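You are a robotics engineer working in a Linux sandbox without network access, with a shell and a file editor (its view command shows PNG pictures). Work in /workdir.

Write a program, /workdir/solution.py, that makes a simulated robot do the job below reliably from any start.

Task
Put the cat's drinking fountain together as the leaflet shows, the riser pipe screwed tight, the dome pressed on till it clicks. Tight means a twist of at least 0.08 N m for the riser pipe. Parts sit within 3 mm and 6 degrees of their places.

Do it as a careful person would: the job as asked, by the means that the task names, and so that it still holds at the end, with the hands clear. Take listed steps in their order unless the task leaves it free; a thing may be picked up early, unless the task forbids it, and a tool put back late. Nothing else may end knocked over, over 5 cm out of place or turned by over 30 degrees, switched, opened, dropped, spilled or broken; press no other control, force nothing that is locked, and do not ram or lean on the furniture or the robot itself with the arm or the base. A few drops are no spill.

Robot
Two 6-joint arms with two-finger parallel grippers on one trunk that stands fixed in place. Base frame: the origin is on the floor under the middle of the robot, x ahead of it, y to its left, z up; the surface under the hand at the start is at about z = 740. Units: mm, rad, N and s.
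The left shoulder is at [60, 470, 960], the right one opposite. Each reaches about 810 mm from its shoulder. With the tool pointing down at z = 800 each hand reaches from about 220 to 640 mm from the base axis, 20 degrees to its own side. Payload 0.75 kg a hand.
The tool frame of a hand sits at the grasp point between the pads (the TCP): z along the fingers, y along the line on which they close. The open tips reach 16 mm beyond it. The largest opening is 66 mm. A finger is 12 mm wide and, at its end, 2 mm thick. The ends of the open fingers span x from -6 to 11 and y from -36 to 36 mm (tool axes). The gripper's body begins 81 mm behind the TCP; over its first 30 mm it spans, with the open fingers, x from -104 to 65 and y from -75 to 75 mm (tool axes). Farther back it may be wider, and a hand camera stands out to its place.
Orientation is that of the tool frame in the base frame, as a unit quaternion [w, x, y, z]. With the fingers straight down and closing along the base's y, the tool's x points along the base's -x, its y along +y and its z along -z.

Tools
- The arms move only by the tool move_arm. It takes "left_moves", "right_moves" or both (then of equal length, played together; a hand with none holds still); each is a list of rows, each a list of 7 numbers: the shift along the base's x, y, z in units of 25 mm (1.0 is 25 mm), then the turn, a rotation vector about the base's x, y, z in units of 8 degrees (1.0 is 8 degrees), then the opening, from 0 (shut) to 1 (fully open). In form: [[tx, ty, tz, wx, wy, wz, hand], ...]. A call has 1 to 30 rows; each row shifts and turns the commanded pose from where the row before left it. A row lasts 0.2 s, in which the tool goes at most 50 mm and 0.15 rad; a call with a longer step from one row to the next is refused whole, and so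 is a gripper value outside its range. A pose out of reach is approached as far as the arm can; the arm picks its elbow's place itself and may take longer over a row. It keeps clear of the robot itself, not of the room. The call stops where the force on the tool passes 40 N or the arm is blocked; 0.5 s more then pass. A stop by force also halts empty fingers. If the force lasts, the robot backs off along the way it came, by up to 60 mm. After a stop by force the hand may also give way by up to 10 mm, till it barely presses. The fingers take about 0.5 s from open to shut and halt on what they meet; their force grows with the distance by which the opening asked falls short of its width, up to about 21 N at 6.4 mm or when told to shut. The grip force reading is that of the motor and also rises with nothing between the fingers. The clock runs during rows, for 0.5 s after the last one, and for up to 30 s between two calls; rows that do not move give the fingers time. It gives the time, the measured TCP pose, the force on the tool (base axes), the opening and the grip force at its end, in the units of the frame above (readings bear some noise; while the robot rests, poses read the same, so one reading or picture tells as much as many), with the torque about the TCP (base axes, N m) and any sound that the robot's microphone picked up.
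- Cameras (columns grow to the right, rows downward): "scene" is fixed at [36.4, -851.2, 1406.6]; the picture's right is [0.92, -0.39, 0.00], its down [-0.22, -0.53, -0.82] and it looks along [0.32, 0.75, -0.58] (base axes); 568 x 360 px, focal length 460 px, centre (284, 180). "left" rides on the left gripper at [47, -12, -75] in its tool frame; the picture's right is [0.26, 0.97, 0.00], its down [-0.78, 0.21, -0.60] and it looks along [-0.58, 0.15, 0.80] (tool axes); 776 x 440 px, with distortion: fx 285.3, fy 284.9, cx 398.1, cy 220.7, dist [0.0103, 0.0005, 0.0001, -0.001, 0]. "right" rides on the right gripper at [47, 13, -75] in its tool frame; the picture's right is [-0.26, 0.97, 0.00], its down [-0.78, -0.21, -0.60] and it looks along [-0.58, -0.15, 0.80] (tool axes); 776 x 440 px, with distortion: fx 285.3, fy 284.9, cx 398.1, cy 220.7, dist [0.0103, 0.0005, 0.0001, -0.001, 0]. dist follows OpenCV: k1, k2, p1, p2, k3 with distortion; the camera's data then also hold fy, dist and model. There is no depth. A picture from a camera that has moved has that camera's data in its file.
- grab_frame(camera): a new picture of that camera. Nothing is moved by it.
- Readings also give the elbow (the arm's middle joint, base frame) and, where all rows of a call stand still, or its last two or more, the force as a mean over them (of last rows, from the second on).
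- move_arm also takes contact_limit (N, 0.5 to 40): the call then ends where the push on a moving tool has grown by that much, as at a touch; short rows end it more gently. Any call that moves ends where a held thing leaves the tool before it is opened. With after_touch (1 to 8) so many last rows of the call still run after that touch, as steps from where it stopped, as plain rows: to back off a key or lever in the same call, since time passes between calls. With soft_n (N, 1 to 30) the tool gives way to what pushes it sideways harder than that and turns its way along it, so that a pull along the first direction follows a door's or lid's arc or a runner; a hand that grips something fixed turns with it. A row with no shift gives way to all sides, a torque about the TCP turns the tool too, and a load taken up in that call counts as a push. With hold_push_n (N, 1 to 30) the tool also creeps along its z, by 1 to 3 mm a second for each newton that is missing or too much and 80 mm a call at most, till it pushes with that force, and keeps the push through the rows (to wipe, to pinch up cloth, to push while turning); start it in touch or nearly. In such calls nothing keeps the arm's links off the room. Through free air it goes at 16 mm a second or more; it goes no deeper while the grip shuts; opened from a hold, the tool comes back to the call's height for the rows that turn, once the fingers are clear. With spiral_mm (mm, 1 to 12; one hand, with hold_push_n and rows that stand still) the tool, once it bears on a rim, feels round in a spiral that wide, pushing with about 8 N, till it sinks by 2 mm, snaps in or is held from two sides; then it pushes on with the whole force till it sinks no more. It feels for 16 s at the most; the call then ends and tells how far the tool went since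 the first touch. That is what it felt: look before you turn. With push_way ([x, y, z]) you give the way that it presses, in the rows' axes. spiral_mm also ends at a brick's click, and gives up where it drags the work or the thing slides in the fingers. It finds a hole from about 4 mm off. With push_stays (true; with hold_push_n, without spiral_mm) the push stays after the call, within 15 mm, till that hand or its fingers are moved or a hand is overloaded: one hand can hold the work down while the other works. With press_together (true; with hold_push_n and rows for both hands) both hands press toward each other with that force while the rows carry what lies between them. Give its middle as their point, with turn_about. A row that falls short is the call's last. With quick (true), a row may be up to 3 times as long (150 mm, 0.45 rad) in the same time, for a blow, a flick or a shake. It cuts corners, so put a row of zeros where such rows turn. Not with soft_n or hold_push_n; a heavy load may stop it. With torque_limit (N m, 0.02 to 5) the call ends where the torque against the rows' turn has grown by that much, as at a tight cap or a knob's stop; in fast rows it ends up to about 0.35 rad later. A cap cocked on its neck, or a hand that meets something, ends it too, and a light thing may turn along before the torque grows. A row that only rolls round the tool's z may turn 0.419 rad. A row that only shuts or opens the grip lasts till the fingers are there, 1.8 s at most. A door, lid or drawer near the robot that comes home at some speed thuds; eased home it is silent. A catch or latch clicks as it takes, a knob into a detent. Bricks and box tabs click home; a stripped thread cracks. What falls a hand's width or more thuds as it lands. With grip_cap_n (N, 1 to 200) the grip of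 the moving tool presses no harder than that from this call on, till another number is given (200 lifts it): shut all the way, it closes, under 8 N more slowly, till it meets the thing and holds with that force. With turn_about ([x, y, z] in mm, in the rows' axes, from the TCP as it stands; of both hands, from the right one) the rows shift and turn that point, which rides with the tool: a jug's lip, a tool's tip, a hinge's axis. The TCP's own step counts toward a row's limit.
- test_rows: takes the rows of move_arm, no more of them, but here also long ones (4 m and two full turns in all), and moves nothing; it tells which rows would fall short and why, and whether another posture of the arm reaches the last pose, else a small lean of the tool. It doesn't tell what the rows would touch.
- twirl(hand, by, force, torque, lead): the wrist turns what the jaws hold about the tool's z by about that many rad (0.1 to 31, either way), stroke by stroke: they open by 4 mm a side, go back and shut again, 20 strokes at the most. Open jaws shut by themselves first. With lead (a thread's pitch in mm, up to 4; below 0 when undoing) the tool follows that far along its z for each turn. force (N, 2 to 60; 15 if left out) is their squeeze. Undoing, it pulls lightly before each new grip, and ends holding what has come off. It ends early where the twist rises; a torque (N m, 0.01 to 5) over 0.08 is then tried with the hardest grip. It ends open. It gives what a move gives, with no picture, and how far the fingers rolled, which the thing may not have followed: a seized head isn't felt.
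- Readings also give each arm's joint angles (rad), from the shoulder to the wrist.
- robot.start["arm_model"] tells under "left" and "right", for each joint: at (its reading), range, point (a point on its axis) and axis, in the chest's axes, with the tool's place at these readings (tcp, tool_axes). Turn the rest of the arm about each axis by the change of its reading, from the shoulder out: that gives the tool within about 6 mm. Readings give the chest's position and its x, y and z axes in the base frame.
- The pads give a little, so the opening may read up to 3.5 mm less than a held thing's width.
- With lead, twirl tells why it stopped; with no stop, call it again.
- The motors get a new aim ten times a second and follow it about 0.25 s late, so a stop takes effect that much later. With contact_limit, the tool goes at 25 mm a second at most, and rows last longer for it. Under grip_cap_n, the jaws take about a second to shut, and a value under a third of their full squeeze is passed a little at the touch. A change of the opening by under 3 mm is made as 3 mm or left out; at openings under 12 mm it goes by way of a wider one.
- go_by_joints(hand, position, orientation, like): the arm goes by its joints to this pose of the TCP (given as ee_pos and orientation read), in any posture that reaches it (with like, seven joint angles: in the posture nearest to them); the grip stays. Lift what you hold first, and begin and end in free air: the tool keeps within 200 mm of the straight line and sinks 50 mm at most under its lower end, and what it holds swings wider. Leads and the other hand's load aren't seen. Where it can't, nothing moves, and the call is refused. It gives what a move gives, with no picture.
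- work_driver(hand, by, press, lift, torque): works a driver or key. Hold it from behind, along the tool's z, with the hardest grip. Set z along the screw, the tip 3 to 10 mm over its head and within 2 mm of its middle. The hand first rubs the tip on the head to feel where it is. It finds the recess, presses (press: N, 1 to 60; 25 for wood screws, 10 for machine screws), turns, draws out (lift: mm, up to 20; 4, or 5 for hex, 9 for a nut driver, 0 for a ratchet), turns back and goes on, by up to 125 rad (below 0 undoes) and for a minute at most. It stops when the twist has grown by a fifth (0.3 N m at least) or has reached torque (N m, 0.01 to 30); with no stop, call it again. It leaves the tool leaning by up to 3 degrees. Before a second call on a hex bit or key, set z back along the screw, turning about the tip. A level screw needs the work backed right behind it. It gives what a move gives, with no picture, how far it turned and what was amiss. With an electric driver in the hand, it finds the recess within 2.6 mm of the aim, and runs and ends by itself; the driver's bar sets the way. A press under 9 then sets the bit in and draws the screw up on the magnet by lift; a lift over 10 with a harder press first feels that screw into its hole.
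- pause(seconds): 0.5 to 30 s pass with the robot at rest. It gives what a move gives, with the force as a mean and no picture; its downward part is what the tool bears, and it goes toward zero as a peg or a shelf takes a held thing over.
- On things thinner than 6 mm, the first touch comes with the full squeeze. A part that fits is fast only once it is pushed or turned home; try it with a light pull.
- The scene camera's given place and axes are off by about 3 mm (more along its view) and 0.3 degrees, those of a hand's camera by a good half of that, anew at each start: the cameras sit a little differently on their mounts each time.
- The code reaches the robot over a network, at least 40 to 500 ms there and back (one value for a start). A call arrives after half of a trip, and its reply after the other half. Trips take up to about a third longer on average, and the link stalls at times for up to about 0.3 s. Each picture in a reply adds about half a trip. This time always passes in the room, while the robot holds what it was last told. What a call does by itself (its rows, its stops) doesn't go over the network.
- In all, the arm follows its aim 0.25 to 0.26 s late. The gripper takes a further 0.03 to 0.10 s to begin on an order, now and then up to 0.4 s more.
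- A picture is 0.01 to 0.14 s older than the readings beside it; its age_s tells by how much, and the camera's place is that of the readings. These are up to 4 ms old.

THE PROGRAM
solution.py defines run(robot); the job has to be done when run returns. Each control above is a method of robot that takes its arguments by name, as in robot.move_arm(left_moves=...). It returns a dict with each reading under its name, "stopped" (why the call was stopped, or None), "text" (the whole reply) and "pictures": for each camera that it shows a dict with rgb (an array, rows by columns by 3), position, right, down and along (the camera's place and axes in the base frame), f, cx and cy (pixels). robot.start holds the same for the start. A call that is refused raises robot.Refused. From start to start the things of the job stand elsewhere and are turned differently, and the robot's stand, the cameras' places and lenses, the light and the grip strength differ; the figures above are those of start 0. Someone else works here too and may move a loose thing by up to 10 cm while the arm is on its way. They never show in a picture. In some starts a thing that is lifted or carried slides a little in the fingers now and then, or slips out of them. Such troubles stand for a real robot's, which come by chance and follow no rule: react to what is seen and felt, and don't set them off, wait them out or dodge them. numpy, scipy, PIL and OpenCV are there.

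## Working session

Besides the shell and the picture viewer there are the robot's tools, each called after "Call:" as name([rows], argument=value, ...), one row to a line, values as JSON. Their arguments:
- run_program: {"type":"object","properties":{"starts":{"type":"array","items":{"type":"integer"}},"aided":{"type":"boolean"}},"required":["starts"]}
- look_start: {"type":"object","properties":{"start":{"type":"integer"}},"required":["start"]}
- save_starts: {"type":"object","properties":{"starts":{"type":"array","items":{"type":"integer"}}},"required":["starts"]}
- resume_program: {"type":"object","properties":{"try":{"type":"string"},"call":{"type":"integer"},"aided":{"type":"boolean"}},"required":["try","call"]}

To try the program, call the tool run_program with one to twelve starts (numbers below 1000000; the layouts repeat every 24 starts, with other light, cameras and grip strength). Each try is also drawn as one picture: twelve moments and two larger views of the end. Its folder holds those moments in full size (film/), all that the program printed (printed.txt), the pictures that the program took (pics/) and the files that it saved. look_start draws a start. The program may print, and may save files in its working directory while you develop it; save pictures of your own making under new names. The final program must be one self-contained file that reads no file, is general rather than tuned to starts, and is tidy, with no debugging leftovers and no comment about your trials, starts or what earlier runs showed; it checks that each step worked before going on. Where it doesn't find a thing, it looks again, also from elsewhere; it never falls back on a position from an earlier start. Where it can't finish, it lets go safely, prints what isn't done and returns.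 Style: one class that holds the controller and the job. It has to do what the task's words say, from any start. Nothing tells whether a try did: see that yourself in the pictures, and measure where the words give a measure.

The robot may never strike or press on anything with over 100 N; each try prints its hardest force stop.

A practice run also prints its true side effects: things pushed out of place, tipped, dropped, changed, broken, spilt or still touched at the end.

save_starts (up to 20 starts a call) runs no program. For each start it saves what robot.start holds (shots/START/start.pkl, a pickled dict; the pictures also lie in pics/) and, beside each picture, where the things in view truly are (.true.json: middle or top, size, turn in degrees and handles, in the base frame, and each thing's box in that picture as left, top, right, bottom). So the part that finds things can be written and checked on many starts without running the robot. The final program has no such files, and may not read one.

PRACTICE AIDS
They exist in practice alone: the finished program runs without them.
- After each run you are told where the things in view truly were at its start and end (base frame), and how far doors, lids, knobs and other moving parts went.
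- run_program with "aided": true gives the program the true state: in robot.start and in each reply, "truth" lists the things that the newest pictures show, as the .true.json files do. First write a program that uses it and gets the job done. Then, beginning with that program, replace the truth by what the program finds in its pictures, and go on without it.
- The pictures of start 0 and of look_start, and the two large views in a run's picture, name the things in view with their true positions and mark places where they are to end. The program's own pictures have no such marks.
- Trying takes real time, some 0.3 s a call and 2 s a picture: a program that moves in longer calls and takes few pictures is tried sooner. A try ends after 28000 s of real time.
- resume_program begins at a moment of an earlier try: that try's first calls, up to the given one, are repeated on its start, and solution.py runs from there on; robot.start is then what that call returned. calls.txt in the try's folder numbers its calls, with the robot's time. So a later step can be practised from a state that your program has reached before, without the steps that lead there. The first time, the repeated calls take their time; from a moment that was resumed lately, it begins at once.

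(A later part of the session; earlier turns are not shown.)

View /workdir/pics/m.png

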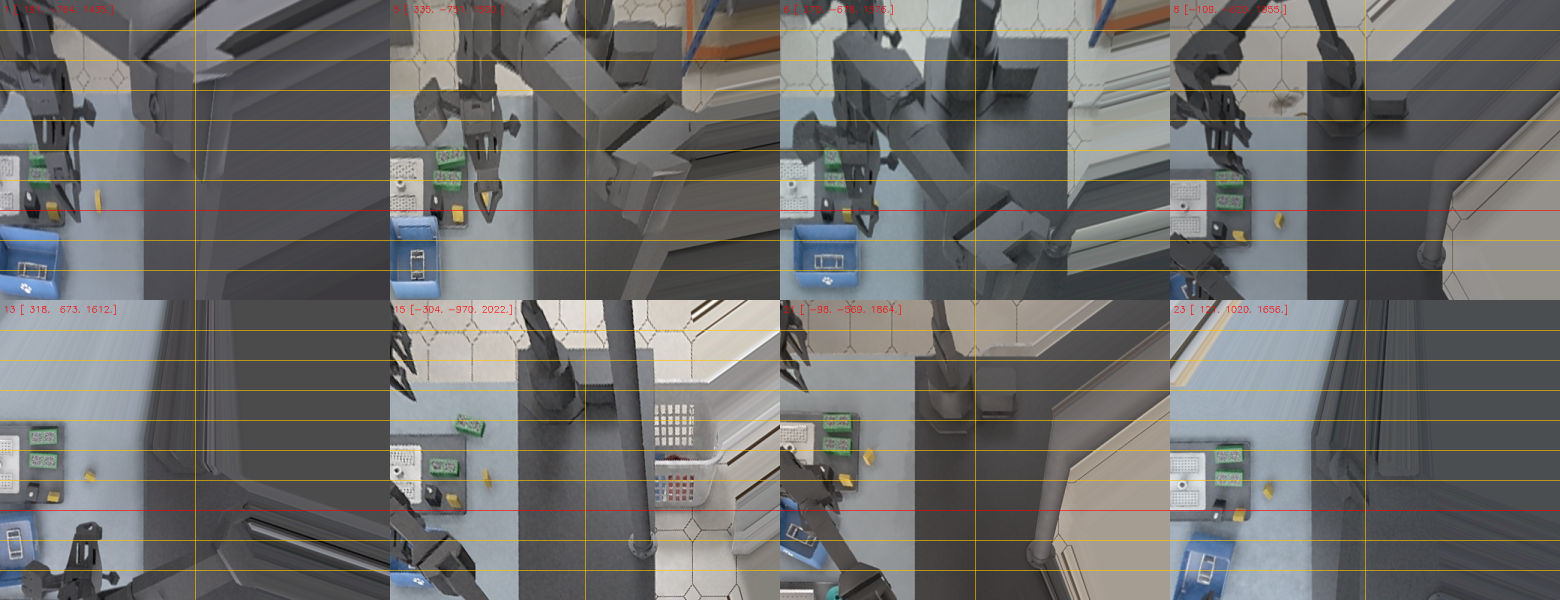

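```bash
cd /workdir; ls; wc -l *.py
```

```text
ba.py
ba2.py
base_ex.py
data.py
kin.py
located.pkl
mont.py
par.json
pics
runs
shapes.py
shots
solution.py
start0
summ.py
summ.txt
t1.py
t2.py
t3.py
t4.py
t5.py
t6.py
tr.pkl
util.py
vis.py
   26 ba.py
   54 ba2.py
   28 base_ex.py
   20 data.py
   23 kin.py
   12 mont.py
   56 shapes.py
   61 solution.py
   11 summ.py
   13 t1.py
   30 t2.py
   10 t3.py
   30 t4.py
   25 t5.py
   12 t6.py
   17 util.py
  163 vis.py
  591 total
```

```bash
cd /workdir; cat kin.py; cat vis.py; cat shapes.py; cat par.json; cat base_ex.py
```

```text
import numpy as np
from scipy.spatial.transform import Rotation as Rot
SH={'left':np.array([60,470,960.]),'right':np.array([60,-470,960.])}
SG={'left':np.array([-1,1,1,-1,1,-1.]),'right':np.ones(6)}
UP=np.array([59.55,0,300.]); L2=300.; L3=199.8
def Rz(a): c,s=np.cos(a),np.sin(a); return np.array([[c,-s,0],[s,c,0],[0,0,1.]])
def Ry(a): c,s=np.cos(a),np.sin(a); return np.array([[c,0,s],[0,1,0],[-s,0,c]])
def qmat(q): return Rot.from_quat([q[1],q[2],q[3],q[0]]).as_matrix()
def joints(r,h): return np.array(r[h+'_joint angles'])[[0,1,3,4,5,6]]*SG[h]
def chain(h,q):
    R1=Rz(q[0]);R2=R1@Ry(q[1]);e=SH[h]+R2@UP;R3=R2@Ry(q[2]);w=e+R3[:,2]*L2;R4=R3@Rz(q[3]);R5=R4@Ry(q[4]);R6=R5@Rz(q[5]);p=w+R6[:,2]*L3
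    ax=np.array([[0,0,1.],R1[:,1],R2[:,1],R3[:,2],R4[:,1],R5[:,2]]); pt=np.array([SH[h],SH[h],e,w,w,w])
    return p,R6,ax,pt
def fk(h,q): return chain(h,q)[:2]
def jac(h,q):
    p,R,ax,pt=chain(h,q); return np.vstack([np.cross(ax,p-pt).T,ax.T])
def ik(h,p,R,near=None):
    d=p-R[:,2]*L3-SH[h]; q1=np.arctan2(d[1],d[0]); r=np.linalg.norm(d); L1=np.linalg.norm(UP); a0=np.arctan2(UP[0],UP[2])
    c=(r*r-L1*L1-L2*L2)/(2*L1*L2)
    if abs(c)>1: return None
    b=np.arccos(c); q2=np.arctan2(np.hypot(d[0],d[1]),d[2])-np.arctan2(L2*np.sin(b),L1+L2*np.cos(b))-a0; q3=b+a0
    M=(Rz(q1)@Ry(q2+q3)).T@R
    return np.array([q1,q2,q3,np.arctan2(M[1,2],M[0,2]),np.arccos(np.clip(M[2,2],-1,1)),np.arctan2(M[2,1],-M[2,0])])
import numpy as np, cv2
from scipy.spatial import ConvexHull
from scipy.spatial.transform import Rotation as Rot

def pose(p=(0,0,0),R=None):
    T=np.eye(4); T[:3,3]=p
    if R is not None: T[:3,:3]=R
    return T
def rot(v): return Rot.from_rotvec(v).as_matrix()
def rotvec(R): return Rot.from_matrix(R).as_rotvec()
def flat(x,y,z,yaw=0.): return pose((x,y,z),rot([0,0,yaw]))
def inv(T): return pose(-T[:3,:3].T@T[:3,3],T[:3,:3].T)
def apply(T,P): return np.asarray(P,float)@T[:3,:3].T+T[:3,3]
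def nudge(T,d): return pose(T[:3,3]+d[:3],rot(d[3:])@T[:3,:3])
def diff(A,B): return np.r_[A[:3,3]-B[:3,3],rotvec(A[:3,:3]@B[:3,:3].T)]

CH={'light':(.34,.33,.33),'red':(1,0,0),'blue':(-1,0,1),'yellow':(.5,.5,-1),'green':(-.5,1,-.5),'orange':(1,-.5,-.5),'teal':(-1,.5,.5)}
def mkview(p):
    return dict(T=pose(p['position'],Rot.from_matrix(np.array([p['right'],p['down'],p['along']]).T).as_matrix()),f=np.array([p['f'],p.get('fy',p['f'])]),c=np.array([p['cx'],p['cy']])-0.5,dist=np.array(p.get('dist',np.zeros(5)),float),rgb=np.asarray(p['rgb'],np.float32),ch={})
def channel(v,name):
    if name not in v['ch']: v['ch'][name]=cv2.GaussianBlur(v['rgb']@np.float32(CH[name]),(0,0),0.7)
    return v['ch'][name]
def project(v,X):
    n=X[...,:2]/np.maximum(X[...,2:],1.); n=np.clip(n,-4,4); x,y=n[...,0],n[...,1]; k1,k2,p1,p2,k3=v['dist']; r=x*x+y*y; g=1+r*(k1+r*(k2+r*k3))
    return np.stack([x*g+2*p1*x*y+p2*(r+2*x*x),y*g+p1*(r+2*y*y)+2*p2*x*y],-1)*v['f']+v['c']
def sample(img,uv):
    s=uv.shape[:-1]; m=uv.reshape(s[0],-1,2).astype(np.float32)
    return cv2.remap(img,m,None,cv2.INTER_LINEAR,borderMode=cv2.BORDER_REPLICATE).reshape(s+img.shape[2:])

def ring(r,z,n=48,at=(0,0)):
    a=np.arange(n)*2*np.pi/n; return np.c_[at[0]+r*np.cos(a),at[1]+r*np.sin(a),np.full(n,z)]
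def rect(w,d,z,r=0.,at=(0,0)):
    out=[]
    for k,(sx,sy) in enumerate(((1,1),(-1,1),(-1,-1),(1,-1))):
        a=(k+np.linspace(0,1,6 if r else 1))*np.pi/2
        out.append(np.c_[at[0]+sx*(w/2-r)+r*np.cos(a),at[1]+sy*(d/2-r)+r*np.sin(a),np.full(len(a),z)])
    return np.vstack(out)
def block(w,d,z0,z1,r=0.,at=(0,0),bevel=0.):
    if not bevel: return np.vstack([rect(w,d,z0,r,at),rect(w,d,z1,r,at)])
    out=[]
    for a in np.linspace(0,np.pi/2,4):
        s,h=bevel*(1-np.cos(a)),bevel*(1-np.sin(a))
        out+=[rect(w-2*s,d-2*s,z,max(r-s,.01),at) for z in (z0+h,z1-h)]
    return np.vstack(out)
def lathe(*profile): return np.vstack([ring(r,z) for r,z in profile])
def planes(P): return np.unique(np.round(ConvexHull(P).equations,3),axis=0)

def hidden(P,eye,solids,margin):
    out=np.zeros(len(P),bool)
    for E in solids:
        a=E[:,:3]@eye+E[:,3]-margin; b=(P-eye)@E[:,:3].T; b[np.abs(b)<1e-9]=1e-9
        t=-a/b; out|=np.where(b<0,t,0).max(1)<np.where(b>0,t,1).min(1).clip(None,1)
    return out

def outline(v,shape,C,step=4.):
    """C: object in camera. Returns list of (curve index, i, j, t, n2d)."""
    out=[]
    for k,(P,ch,sign,hull) in enumerate(shape['curves']):
        X=apply(C,P)
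        if X[:,2].min()<-150 or X[:,2].max()<20: continue
        if hull:
            if X[:,2].min()<5:
                continue
            i=cv2.convexHull((X[:,:2]/X[:,2:]).astype(np.float32),returnPoints=False,clockwise=True)[:,0]
        else: i=np.arange(len(P))
        j=np.roll(i,-1); z=np.maximum(X[:,2],40)
        L=np.linalg.norm(X[i,:2]/z[i,None]-X[j,:2]/z[j,None],axis=1)*v['f'][0]; cum=np.r_[0,np.cumsum(L)]
        n=max(10,int(cum[-1]/step)); s=(np.arange(n)+.5)*cum[-1]/n; e=np.searchsorted(cum,s)-1; t=(s-cum[e])/L[e]
        t=t/z[j[e]]/(t/z[j[e]]+(1-t)/z[i[e]])
        out.append(np.c_[np.full(n,k),i[e],j[e],t])
    return np.vstack(out) if out else np.zeros((0,4))
def points(shape,S):
    A=np.zeros((len(S),3));B=A.copy()
    for k in np.unique(S[:,0]).astype(int):
        m=S[:,0]==k; P=shape['curves'][k][0]; A[m]=P[S[m,1].astype(int)]; B[m]=P[S[m,2].astype(int)]
    d=B-A; return A+d*S[:,3:],d/np.linalg.norm(d,axis=1,keepdims=True)
def measure(v,shape,T,R,others=(),step=4.):
    """returns samples S, points P, normals n, target uv, weight"""
    C=inv(v['T'])@T; S=outline(v,shape,C,step); P,D=points(shape,S); X=apply(C,P); uv=project(v,X)
    t=project(v,apply(C,P+.05*D))-uv; t/=np.linalg.norm(t,axis=1,keepdims=True)+1e-12; n=np.c_[t[:,1],-t[:,0]]
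    h,w=v['rgb'].shape[:2]; ok=(X[:,2]>25)&(uv>3).all(1)&(uv<[w-4,h-4]).all(1)
    ok[ok]=~hidden(P[ok],inv(C)[:3,3],shape['solids'],-.6)
    for sol,To,margin in others:
        if ok.any(): M=inv(To); ok[ok]=~hidden(apply(M@T,P[ok]),apply(M,v['T'][:3,3]),sol,margin)
    S,P,uv,t,n=S[ok],P[ok],uv[ok],t[ok],n[ok]
    off=np.zeros(len(S)); g=np.zeros(len(S)); s=np.arange(-R-1.5,R+1.6,.5)
    for k in np.unique(S[:,0]).astype(int):
        m=S[:,0]==k; _,ch,sign,_=shape['curves'][k]
        q=uv[m,None,None]+s[None,:,None,None]*n[m,None,None]+np.array([-1.,0,1])[None,None,:,None]*t[m,None,None]
        pr=sample(channel(v,ch),q).mean(2); d=(pr[:,4:]-pr[:,:-4])/2; d=d*sign if sign else np.abs(d); ss=s[2:-2]
        peak=(d[:,1:-1]>=d[:,:-2])&(d[:,1:-1]>d[:,2:])
        sc=np.where(peak,d[:,1:-1],0)*np.exp(-.5*(ss[1:-1]/(.7*R))**2); b=sc.argmax(1)+1; r=np.arange(len(b))
        a0,a1,a2=d[r,b-1],d[r,b],d[r,b+1]
        off[m]=ss[b]+.25*((a0-a2)/np.minimum(a0-2*a1+a2,-1e-6)).clip(-1,1); g[m]=np.where(sc.max(1)>0,a1,0)
    return S,P,n,uv+off[:,None]*n,g,off
def dots(v,shape,T,others=()):
    if 'dots' not in shape: return np.zeros(0,int),np.zeros((0,2)),np.zeros(0)
    P=shape['dots']; C=inv(v['T'])@T; X=apply(C,P); uv=project(v,X); h,w=v['rgb'].shape[:2]
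    ok=(X[:,2]>25)&(uv>8).all(1)&(uv<[w-9,h-9]).all(1)
    ok[ok]=~hidden(P[ok],inv(C)[:3,3],shape['solids'],-.3)
    for sol,To,margin in others:
        if ok.any(): M=inv(To); ok[ok]=~hidden(apply(M@T,P[ok]),apply(M,v['T'][:3,3]),sol,margin+3)
    idx=np.nonzero(ok)[0]
    if not len(idx): return idx,np.zeros((0,2)),np.zeros(0)
    a=np.linspace(-4.5,4.5,13); G=np.stack(np.meshgrid(a,a,[0.]),-1).reshape(-1,3); G=G[np.linalg.norm(G,axis=1)<=4.51]; Q=P[idx].copy()
    for _ in range(3):
        I=sample(channel(v,'light'),project(v,apply(C,Q[:,None]+G))); hi=np.percentile(I,60,axis=1)[:,None]; lo=I.min(1,keepdims=True)
        W=np.maximum(.6*hi+.4*lo-I,0)+1e-9; Q+=W@G/W.sum(1,keepdims=True)
    spread=np.sqrt((W*(G**2).sum(1)).sum(1)/W.sum(1))
    return idx,project(v,apply(C,Q)),(hi-lo)[:,0]*(spread<2.3)
def draw(im,v,shape,T,others=(),R=3,sc=1):
    S,P,n,m,g,off=measure(v,shape,T,R,others); uv=m-off[:,None]*n
    for u,gg,o in zip(uv,g,off): cv2.circle(im,tuple(np.round(((u+.5)*sc-.5)*8).astype(int)),8,(0,255,0) if gg>3 and abs(o)<1 else (255,0,0),-1,cv2.LINE_AA,3)
    if 'dots' in shape:
        for u in project(v,apply(inv(v['T'])@T,shape['dots'])): cv2.circle(im,tuple(np.round(((u+.5)*sc-.5)*8).astype(int)),8,(255,0,255),-1,cv2.LINE_AA,3)

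FINGER=[np.array([(9.3,0,16),(.5,0,16),(9.3,2,16),(.5,2,16),(-22.5,6.5,-54),(-22.5,26,-54),(21.6,4.4,-39.6),(21.6,22,-39.6),(-22,7,-64),(18,8,-64),(-22,26,-64),(18,26,-64)]),
        np.array([(x,y,z) for x,z in ((20,-37),(26,-41),(28.5,-48),(26,-55),(19,-59),(10,-80),(-22,-80),(0,-40)) for y in (6,27)])]
FINGERP=[planes(f*[1,s,1]) for s in (1,-1) for f in FINGER]
def fingers(Th,gap,margin=2.):
    return [(FINGERP[:2],Th@pose((0,gap/2,0)),margin),(FINGERP[2:],Th@pose((0,-gap/2,0)),margin)]

def rows(v,W,n,about):
    """derivative of n.uv by a shift and a turn (about a point) of world points W"""
    X=apply(inv(v['T']),W); a=n*v['f']/X[:,2:]; g=np.c_[a,-(a*X[:,:2]).sum(1)/X[:,2]]@v['T'][:3,:3].T
    return np.c_[g,np.cross(W-about,g)]
def slide(v,items,occ,span=30,turns=(-.06,-.03,0,.03,.06)):
    """coarse search for the camera's turn"""
    U=[];N=[];G=[]; grads={}
    for sh,T in items:
        S,P,n,m,g,off=measure(v,sh,T,1,occ,6.)
        for k in np.unique(S[:,0]).astype(int):
            _,ch,sign,_=sh['curves'][k]; i=S[:,0]==k
            if ch not in grads:
                b=cv2.GaussianBlur(channel(v,ch),(0,0),1.8); gr=np.dstack([cv2.Sobel(b,cv2.CV_32F,1,0)/8,cv2.Sobel(b,cv2.CV_32F,0,1)/8]); grads[ch]=gr/np.sqrt((gr**2).sum(2,keepdims=True)+9)
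            G.append((ch,apply(inv(v['T'])@T,P[i]),n[i]*sign))
    if not G: return v['T']
    a=np.arange(-span,span+1,3)/v['f'][0]; Wv=np.stack(np.meshgrid(a,a,turns),-1).reshape(-1,3); Rs=rot(Wv); sc=np.zeros(len(Wv))
    for ch,X,n in G:
        sc+=(sample(grads[ch],project(v,np.einsum('kij,nj->kni',Rs,X)))*n).sum((1,2))
    return v['T']@pose(R=Rs[sc.argmax()].T)
def fit(v,items,camsig,occ=lambda Tc:[],radii=(10,7,5,4,3,2,2),usedots=True):
    """items: list of [shape,T,sigma6]; refines v['T'] and item poses"""
    T0=[v['T'].copy()]+[it[1].copy() for it in items]; Ts=[t.copy() for t in T0]; sig=np.concatenate([camsig]+[it[2] for it in items]); n=len(sig)
    for R in radii:
        obs=[]; v['T']=Ts[0]; o=occ(Ts[0])
        for k,it in enumerate(items,1):
            others=o+[(jt[0]['solids'],Ts[j],1.) for j,jt in enumerate(items,1) if j!=k]
            S,P,nn,m,g,off=measure(v,it[0],Ts[k],R,others); w=np.clip((g-1.5)/6,0,1)
            if R<=4 and usedots:
                i,md,c=dots(v,it[0],Ts[k],others); wd=np.clip((c-10)/25,0,1)
                for e in np.eye(2):
                    if len(i): P=np.vstack([P,it[0]['dots'][i]]); nn=np.vstack([nn,np.tile(e,(len(i),1))]); m=np.vstack([m,md]); w=np.r_[w,wd*3]
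            obs.append((P,nn,m,w))
        for c in (1.5*R,R,max(.7*R,1.5)):
            v['T']=Ts[0]; H=np.diag(1/sig**2); b=-np.concatenate([diff(a,a0) for a,a0 in zip(Ts,T0)])/sig**2; qual=[]
            for k,(P,nn,m,w) in enumerate(obs,1):
                W=apply(Ts[k],P); r=((m-project(v,apply(inv(Ts[0]),W)))*nn).sum(1); ww=w*np.maximum(1-(r/c)**2,0)**2/(.5*R)**2
                J=np.zeros((len(P),n)); J[:,:6]=-rows(v,W,nn,Ts[0][:3,3]); J[:,6*k:6*k+6]=rows(v,W,nn,Ts[k][:3,3])
                H+=J.T@(J*ww[:,None]); b+=J.T@(ww*r); qual.append((len(P),float(((np.abs(r)<1)&(w>.2)).mean()) if len(P) else 0))
            d=np.linalg.solve(H,b); Ts=[nudge(t,d[6*k:6*k+6]) for k,t in enumerate(Ts)]
    v['T']=Ts[0]
    return Ts[1:],qual,np.linalg.inv(H)
from vis import *
PAR=dict(
 basin=dict(r=12.,t=3.,pw=46.,pd=38.,fw=18.,fd=36.,fx=35.,cz=13.,fz=13.,W=200.,D=150.,bev=3.),
 deck=dict(r=8.,th=3.,hr=15.,hi=8.8,hz=17.,px=55.,dx=9.7,dy=10.4,pw=47.,pd=92.,pz=8.,pt=2.,W=189.,D=139.),
 dish=dict(r=3.,hr=15.,hi=8.8,hz=26.,fz=10.,px=80.,dy=15.,wz=20.,W=200.,D=150.,z0=6.),
 pump=dict(h=32.,sr=5.,st=4.,bev=1.5,W=44.,D=36.),
 foam=dict(bev=2.5,W=16.,D=34.,H=30.),
 filter=dict(bev=1.5,ww=37.,wd=38.,wy=21.,W=45.,D=90.,H=15.),
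 spacer=dict(r=13.3,ri=8.8,H=22.),
 saucer=dict(r=42.,z0=3.,z1=6.,hr=13.,hi=8.6,H=18.),
 pipe=dict(r=8.,r2=6.,z1=85.,ri=3.,H=95.),
 dome=dict(r=20.,z1=9.,ri=2.,rt=5.,H=22.),
)
def make(kind,solids=True,**o):
    p=type('P',(),{**PAR[kind],**o}); cur=[]; sol=[]; sh={}
    def loop(P,ch,s): cur.append((P,ch,s,False))
    def hull(P,ch,s): cur.append((P,ch,s,True))
    if kind=='basin':
        loop(rect(p.pw,p.pd,p.cz),'red',-1); loop(rect(p.pw+2*p.t,p.pd+2*p.t,p.cz),'red',1)
        for s in (1,-1):
            loop(rect(p.fw,p.fd,p.fz,at=(s*p.fx,0)),'red',-1); loop(rect(p.fw+2*p.t,p.fd+2*p.t,p.fz,at=(s*p.fx,0)),'red',1)
            sol+=[block(2.5,140,0,62,at=(s*98.7,0)),block(190,2.5,0,62,at=(0,s*73.7)),block(2,p.pd+2*p.t,0,p.cz+1,at=(s*(p.pw/2+p.t),0)) if 0 else block(8,110,0,40,at=(s*94,0))]
        hull(np.vstack([rect(p.W,p.D,62,p.r),rect(p.W,p.D,p.bev,p.r),rect(p.W-2*p.bev,p.D-2*p.bev,0,p.r-p.bev)]),'blue',1)
    if kind=='deck':
        loop(rect(p.W,p.D,p.th,p.r),'red',1); loop(ring(p.hi,p.hz),'light',-1)
        sh['dots']=np.array([(s*p.px+(i-1.5)*p.dx,(j-3.5)*p.dy,p.th) for s in (1,-1) for i in range(4) for j in range(8)])
        for s in (1,-1):
            loop(rect(p.pw,p.pd,p.pz,at=(s*p.px,0)),'light',-1); loop(rect(p.pw+2*p.pt,p.pd+2*p.pt,p.pz,at=(s*p.px,0)),'light',1)
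        loop(ring(p.hr,p.hz),'light',1)
        sol=[block(p.W,p.D,0,p.th,p.r),lathe((p.hr,0),(p.hr,p.hz))]
    if kind=='dish':
        loop(rect(p.W,p.D,p.wz,p.r),'light',1); loop(ring(p.hi,p.hz),'light',-1); loop(ring(p.hr,p.hz),'light',1)
        sh['dots']=np.array([(s*p.px,(j-3)*p.dy,p.fz) for s in (1,-1) for j in range(7)])
        sol=[lathe((p.hr,0),(p.hr,p.hz))]
    if kind=='pump':
        B=block(p.W,p.D,0,p.h,p.bev,bevel=p.bev); hull(B,'light',-1); S=lathe((p.sr,p.h),(p.sr,40),(p.st,41)); hull(S,'light',1); sol=[B,S]
    if kind=='foam':
        B=block(p.W,p.D,0,p.H,p.bev,bevel=p.bev); hull(B,'yellow',1); sol=[B]
    if kind=='filter':
        B=block(p.W,p.D,0,p.H,p.bev,bevel=p.bev); hull(B,'green',1); sol=[B]
        for s in (1,-1): loop(rect(p.ww,p.wd,p.H,at=(0,s*p.wy)),'green',-1)
    if kind=='spacer':
        B=lathe((p.r,0),(p.r,p.H)); loop(ring(p.r,p.H),'light',1); loop(ring(p.ri,p.H),'light',-1); sol=[B]
    if kind=='saucer':
        B=lathe((p.r,p.z0),(p.r,p.z1)); hull(B,'teal',1); loop(ring(p.hi,p.H),'teal',-1); loop(ring(p.hr,p.H),'light',1); sol=[lathe((p.hr,0),(p.hr,p.H))]
    if kind=='pipe':
        B=lathe((p.r,0),(p.r,p.z1)); S=lathe((p.r2,p.z1-8),(p.r2,p.H-.7),(p.r2-.7,p.H)); hull(B,'orange',1); hull(S,'orange',1); loop(ring(p.ri,p.H),'red',-1); sol=[B,S]
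    if kind=='dome':
        B=lathe((p.r,0),*[(p.rt+(p.r-p.rt)*np.cos(a),p.z1+(p.H-p.z1)*np.sin(a)) for a in np.linspace(0,np.pi/2,8)]); hull(B,'teal',1); loop(ring(p.ri,p.H),'light',-1); sol=[B]
    sh['curves']=cur; sh['solids']=[planes(s) for s in sol] if solids else []
    return sh
NAMES={'fountain basin':'basin','water pump':'pump','foam block':'foam','filter deck':'deck','carbon filter':'filter','drinking dish':'dish','spacer':'spacer','cascade saucer':'saucer','riser pipe':'pipe','bubbler dome':'dome'}
def truepose(t): return flat(t['centre'][0],t['centre'][1],t['foot_top_z'][0],np.radians(t['yaw']))
import os,json
if os.path.exists('par.json'):
    for k,d in json.load(open('par.json')).items(): PAR[k].update({a:b for a,b in d.items() if a in PAR[k]})
{"basin": {"r": 12.56074911072176, "t": 3.3868000719218583, "pw": 45.120526065762185, "pd": 37.04964310392663, "fw": 17.073403222371947, "fd": 35.10577697613963, "fx": 34.54582065162701, "cz": 16.127587587060724, "fz": 15.780690510690397, "W": 200.0, "D": 150.0, "bev": 6.107154916156692}, "deck": {"r": 8.119790141234134, "th": 4.580133339470226, "hr": 14.902163964001186, "hi": 8.469361172584293, "hz": 17.0, "px": 54.94698474929448, "dx": 9.675969646667662, "dy": 10.337863931252887, "pw": 46.362937449046896, "pd": 91.18506689984852, "pz": 8.764681412678202, "pt": 3.0281563693819193, "W": 189.0, "D": 139.0}, "dish": {"r": 2.2567432471029365, "hr": 14.667886509744491, "hi": 8.345977508303145, "hz": 26.0, "fz": 9.208040700714307, "px": 78.05422426379046, "dy": 15.00584342697164, "wz": 17.44455023712035, "W": 198.5766512427019, "D": 149.08009313110682, "z0": 6.0}, "pump": {"h": 32.3821234852194, "sr": 4.802207596654113, "st": 4.26984356357177, "bev": 2.6604734022100476, "W": 44.0, "D": 36.0}, "foam": {"bev": 2.217162224383347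, "W": 16.0, "D": 34.0, "H": 30.0}, "filter": {"bev": 2.180348239977064, "ww": 34.37920921976085, "wd": 37.06125669266556, "wy": 21.20094763982717, "W": 45.0, "D": 90.0, "H": 15.0}, "spacer": {"r": 13.461984774268815, "ri": 8.430014700101216, "H": 22.0}, "saucer": {"r": 41.812745643777355, "z0": 7.877786322886188, "z1": 9.016927479327869, "hr": 13.387240410118627, "hi": 8.362295184601528, "H": 18.0}, "pipe": {"r": 7.987506023815964, "r2": 5.723479486532072, "z1": 83.8291809012005, "ri": 2.6893161586622787, "H": 95.0}, "dome": {"r": 19.754621011772493, "z1": 12.378018001897551, "ri": 2.071217341058426, "rt": 0.3329020367015114, "H": 22.0}}import numpy as np, time, pickle
from scipy.spatial.transform import Rotation as Rot
DOWN = np.diag([-1.,1,-1])
SH={'left':np.array([60,470,960.]),'right':np.array([60,-470,960.])}
def qmat(q): return Rot.from_quat([q[1],q[2],q[3],q[0]]).as_matrix()
def rz(a): return Rot.from_euler('z',a,degrees=True).as_matrix()
def ori(yaw=0,pitch=0,roll=0):
    return rz(yaw)@Rot.from_euler('y',-pitch,degrees=True).as_matrix()@rz(roll)@DOWN
def reach(h,p,R): return np.linalg.norm(np.array(p)-200*R[:,2]-SH[h])
class C:
    def __init__(s,robot):
        s.r=robot; s.last=robot.start
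        s.cmd={h:(np.array(s.last[h+'_ee_pos'],float),qmat(s.last[h+'_orientation'])) for h in ('left','right')}
        s.log=[]
    def go(s,h,p,R,g=1.0,step=35.,**kw):
        p0,R0=s.cmd[h]; d=np.array(p,float)-p0; w=Rot.from_matrix(R@R0.T).as_rotvec()
        if reach(h,p,R)>598: print('too far',h,p,reach(h,p,R)); return False
        n=int(max(1,np.ceil(np.linalg.norm(d)/step),np.ceil(np.linalg.norm(w)/0.13)))
        rows=[list(d/n/25)+list(np.degrees(w)/n/8)+[g]]*n
        s.last=s.r.move_arm(**{h+'_moves':rows},**kw)
        s.cmd[h]=(np.array(p,float),R)
        e=np.array(s.last[h+'_ee_pos'])-p; er=np.degrees(Rot.from_matrix(qmat(s.last[h+'_orientation'])@R.T).as_rotvec())
        print(h,np.round(p),'reach %.0f'%reach(h,p,R),'err',e.round(1),er.round(1),s.last['stopped'],s.last[h+'_contact_force'],s.last['clock'])
        return True
    def pic(s,h):
        r=s.r.grab_frame(camera=h)
        r['reading']=s.last
        s.log.append(r)
```

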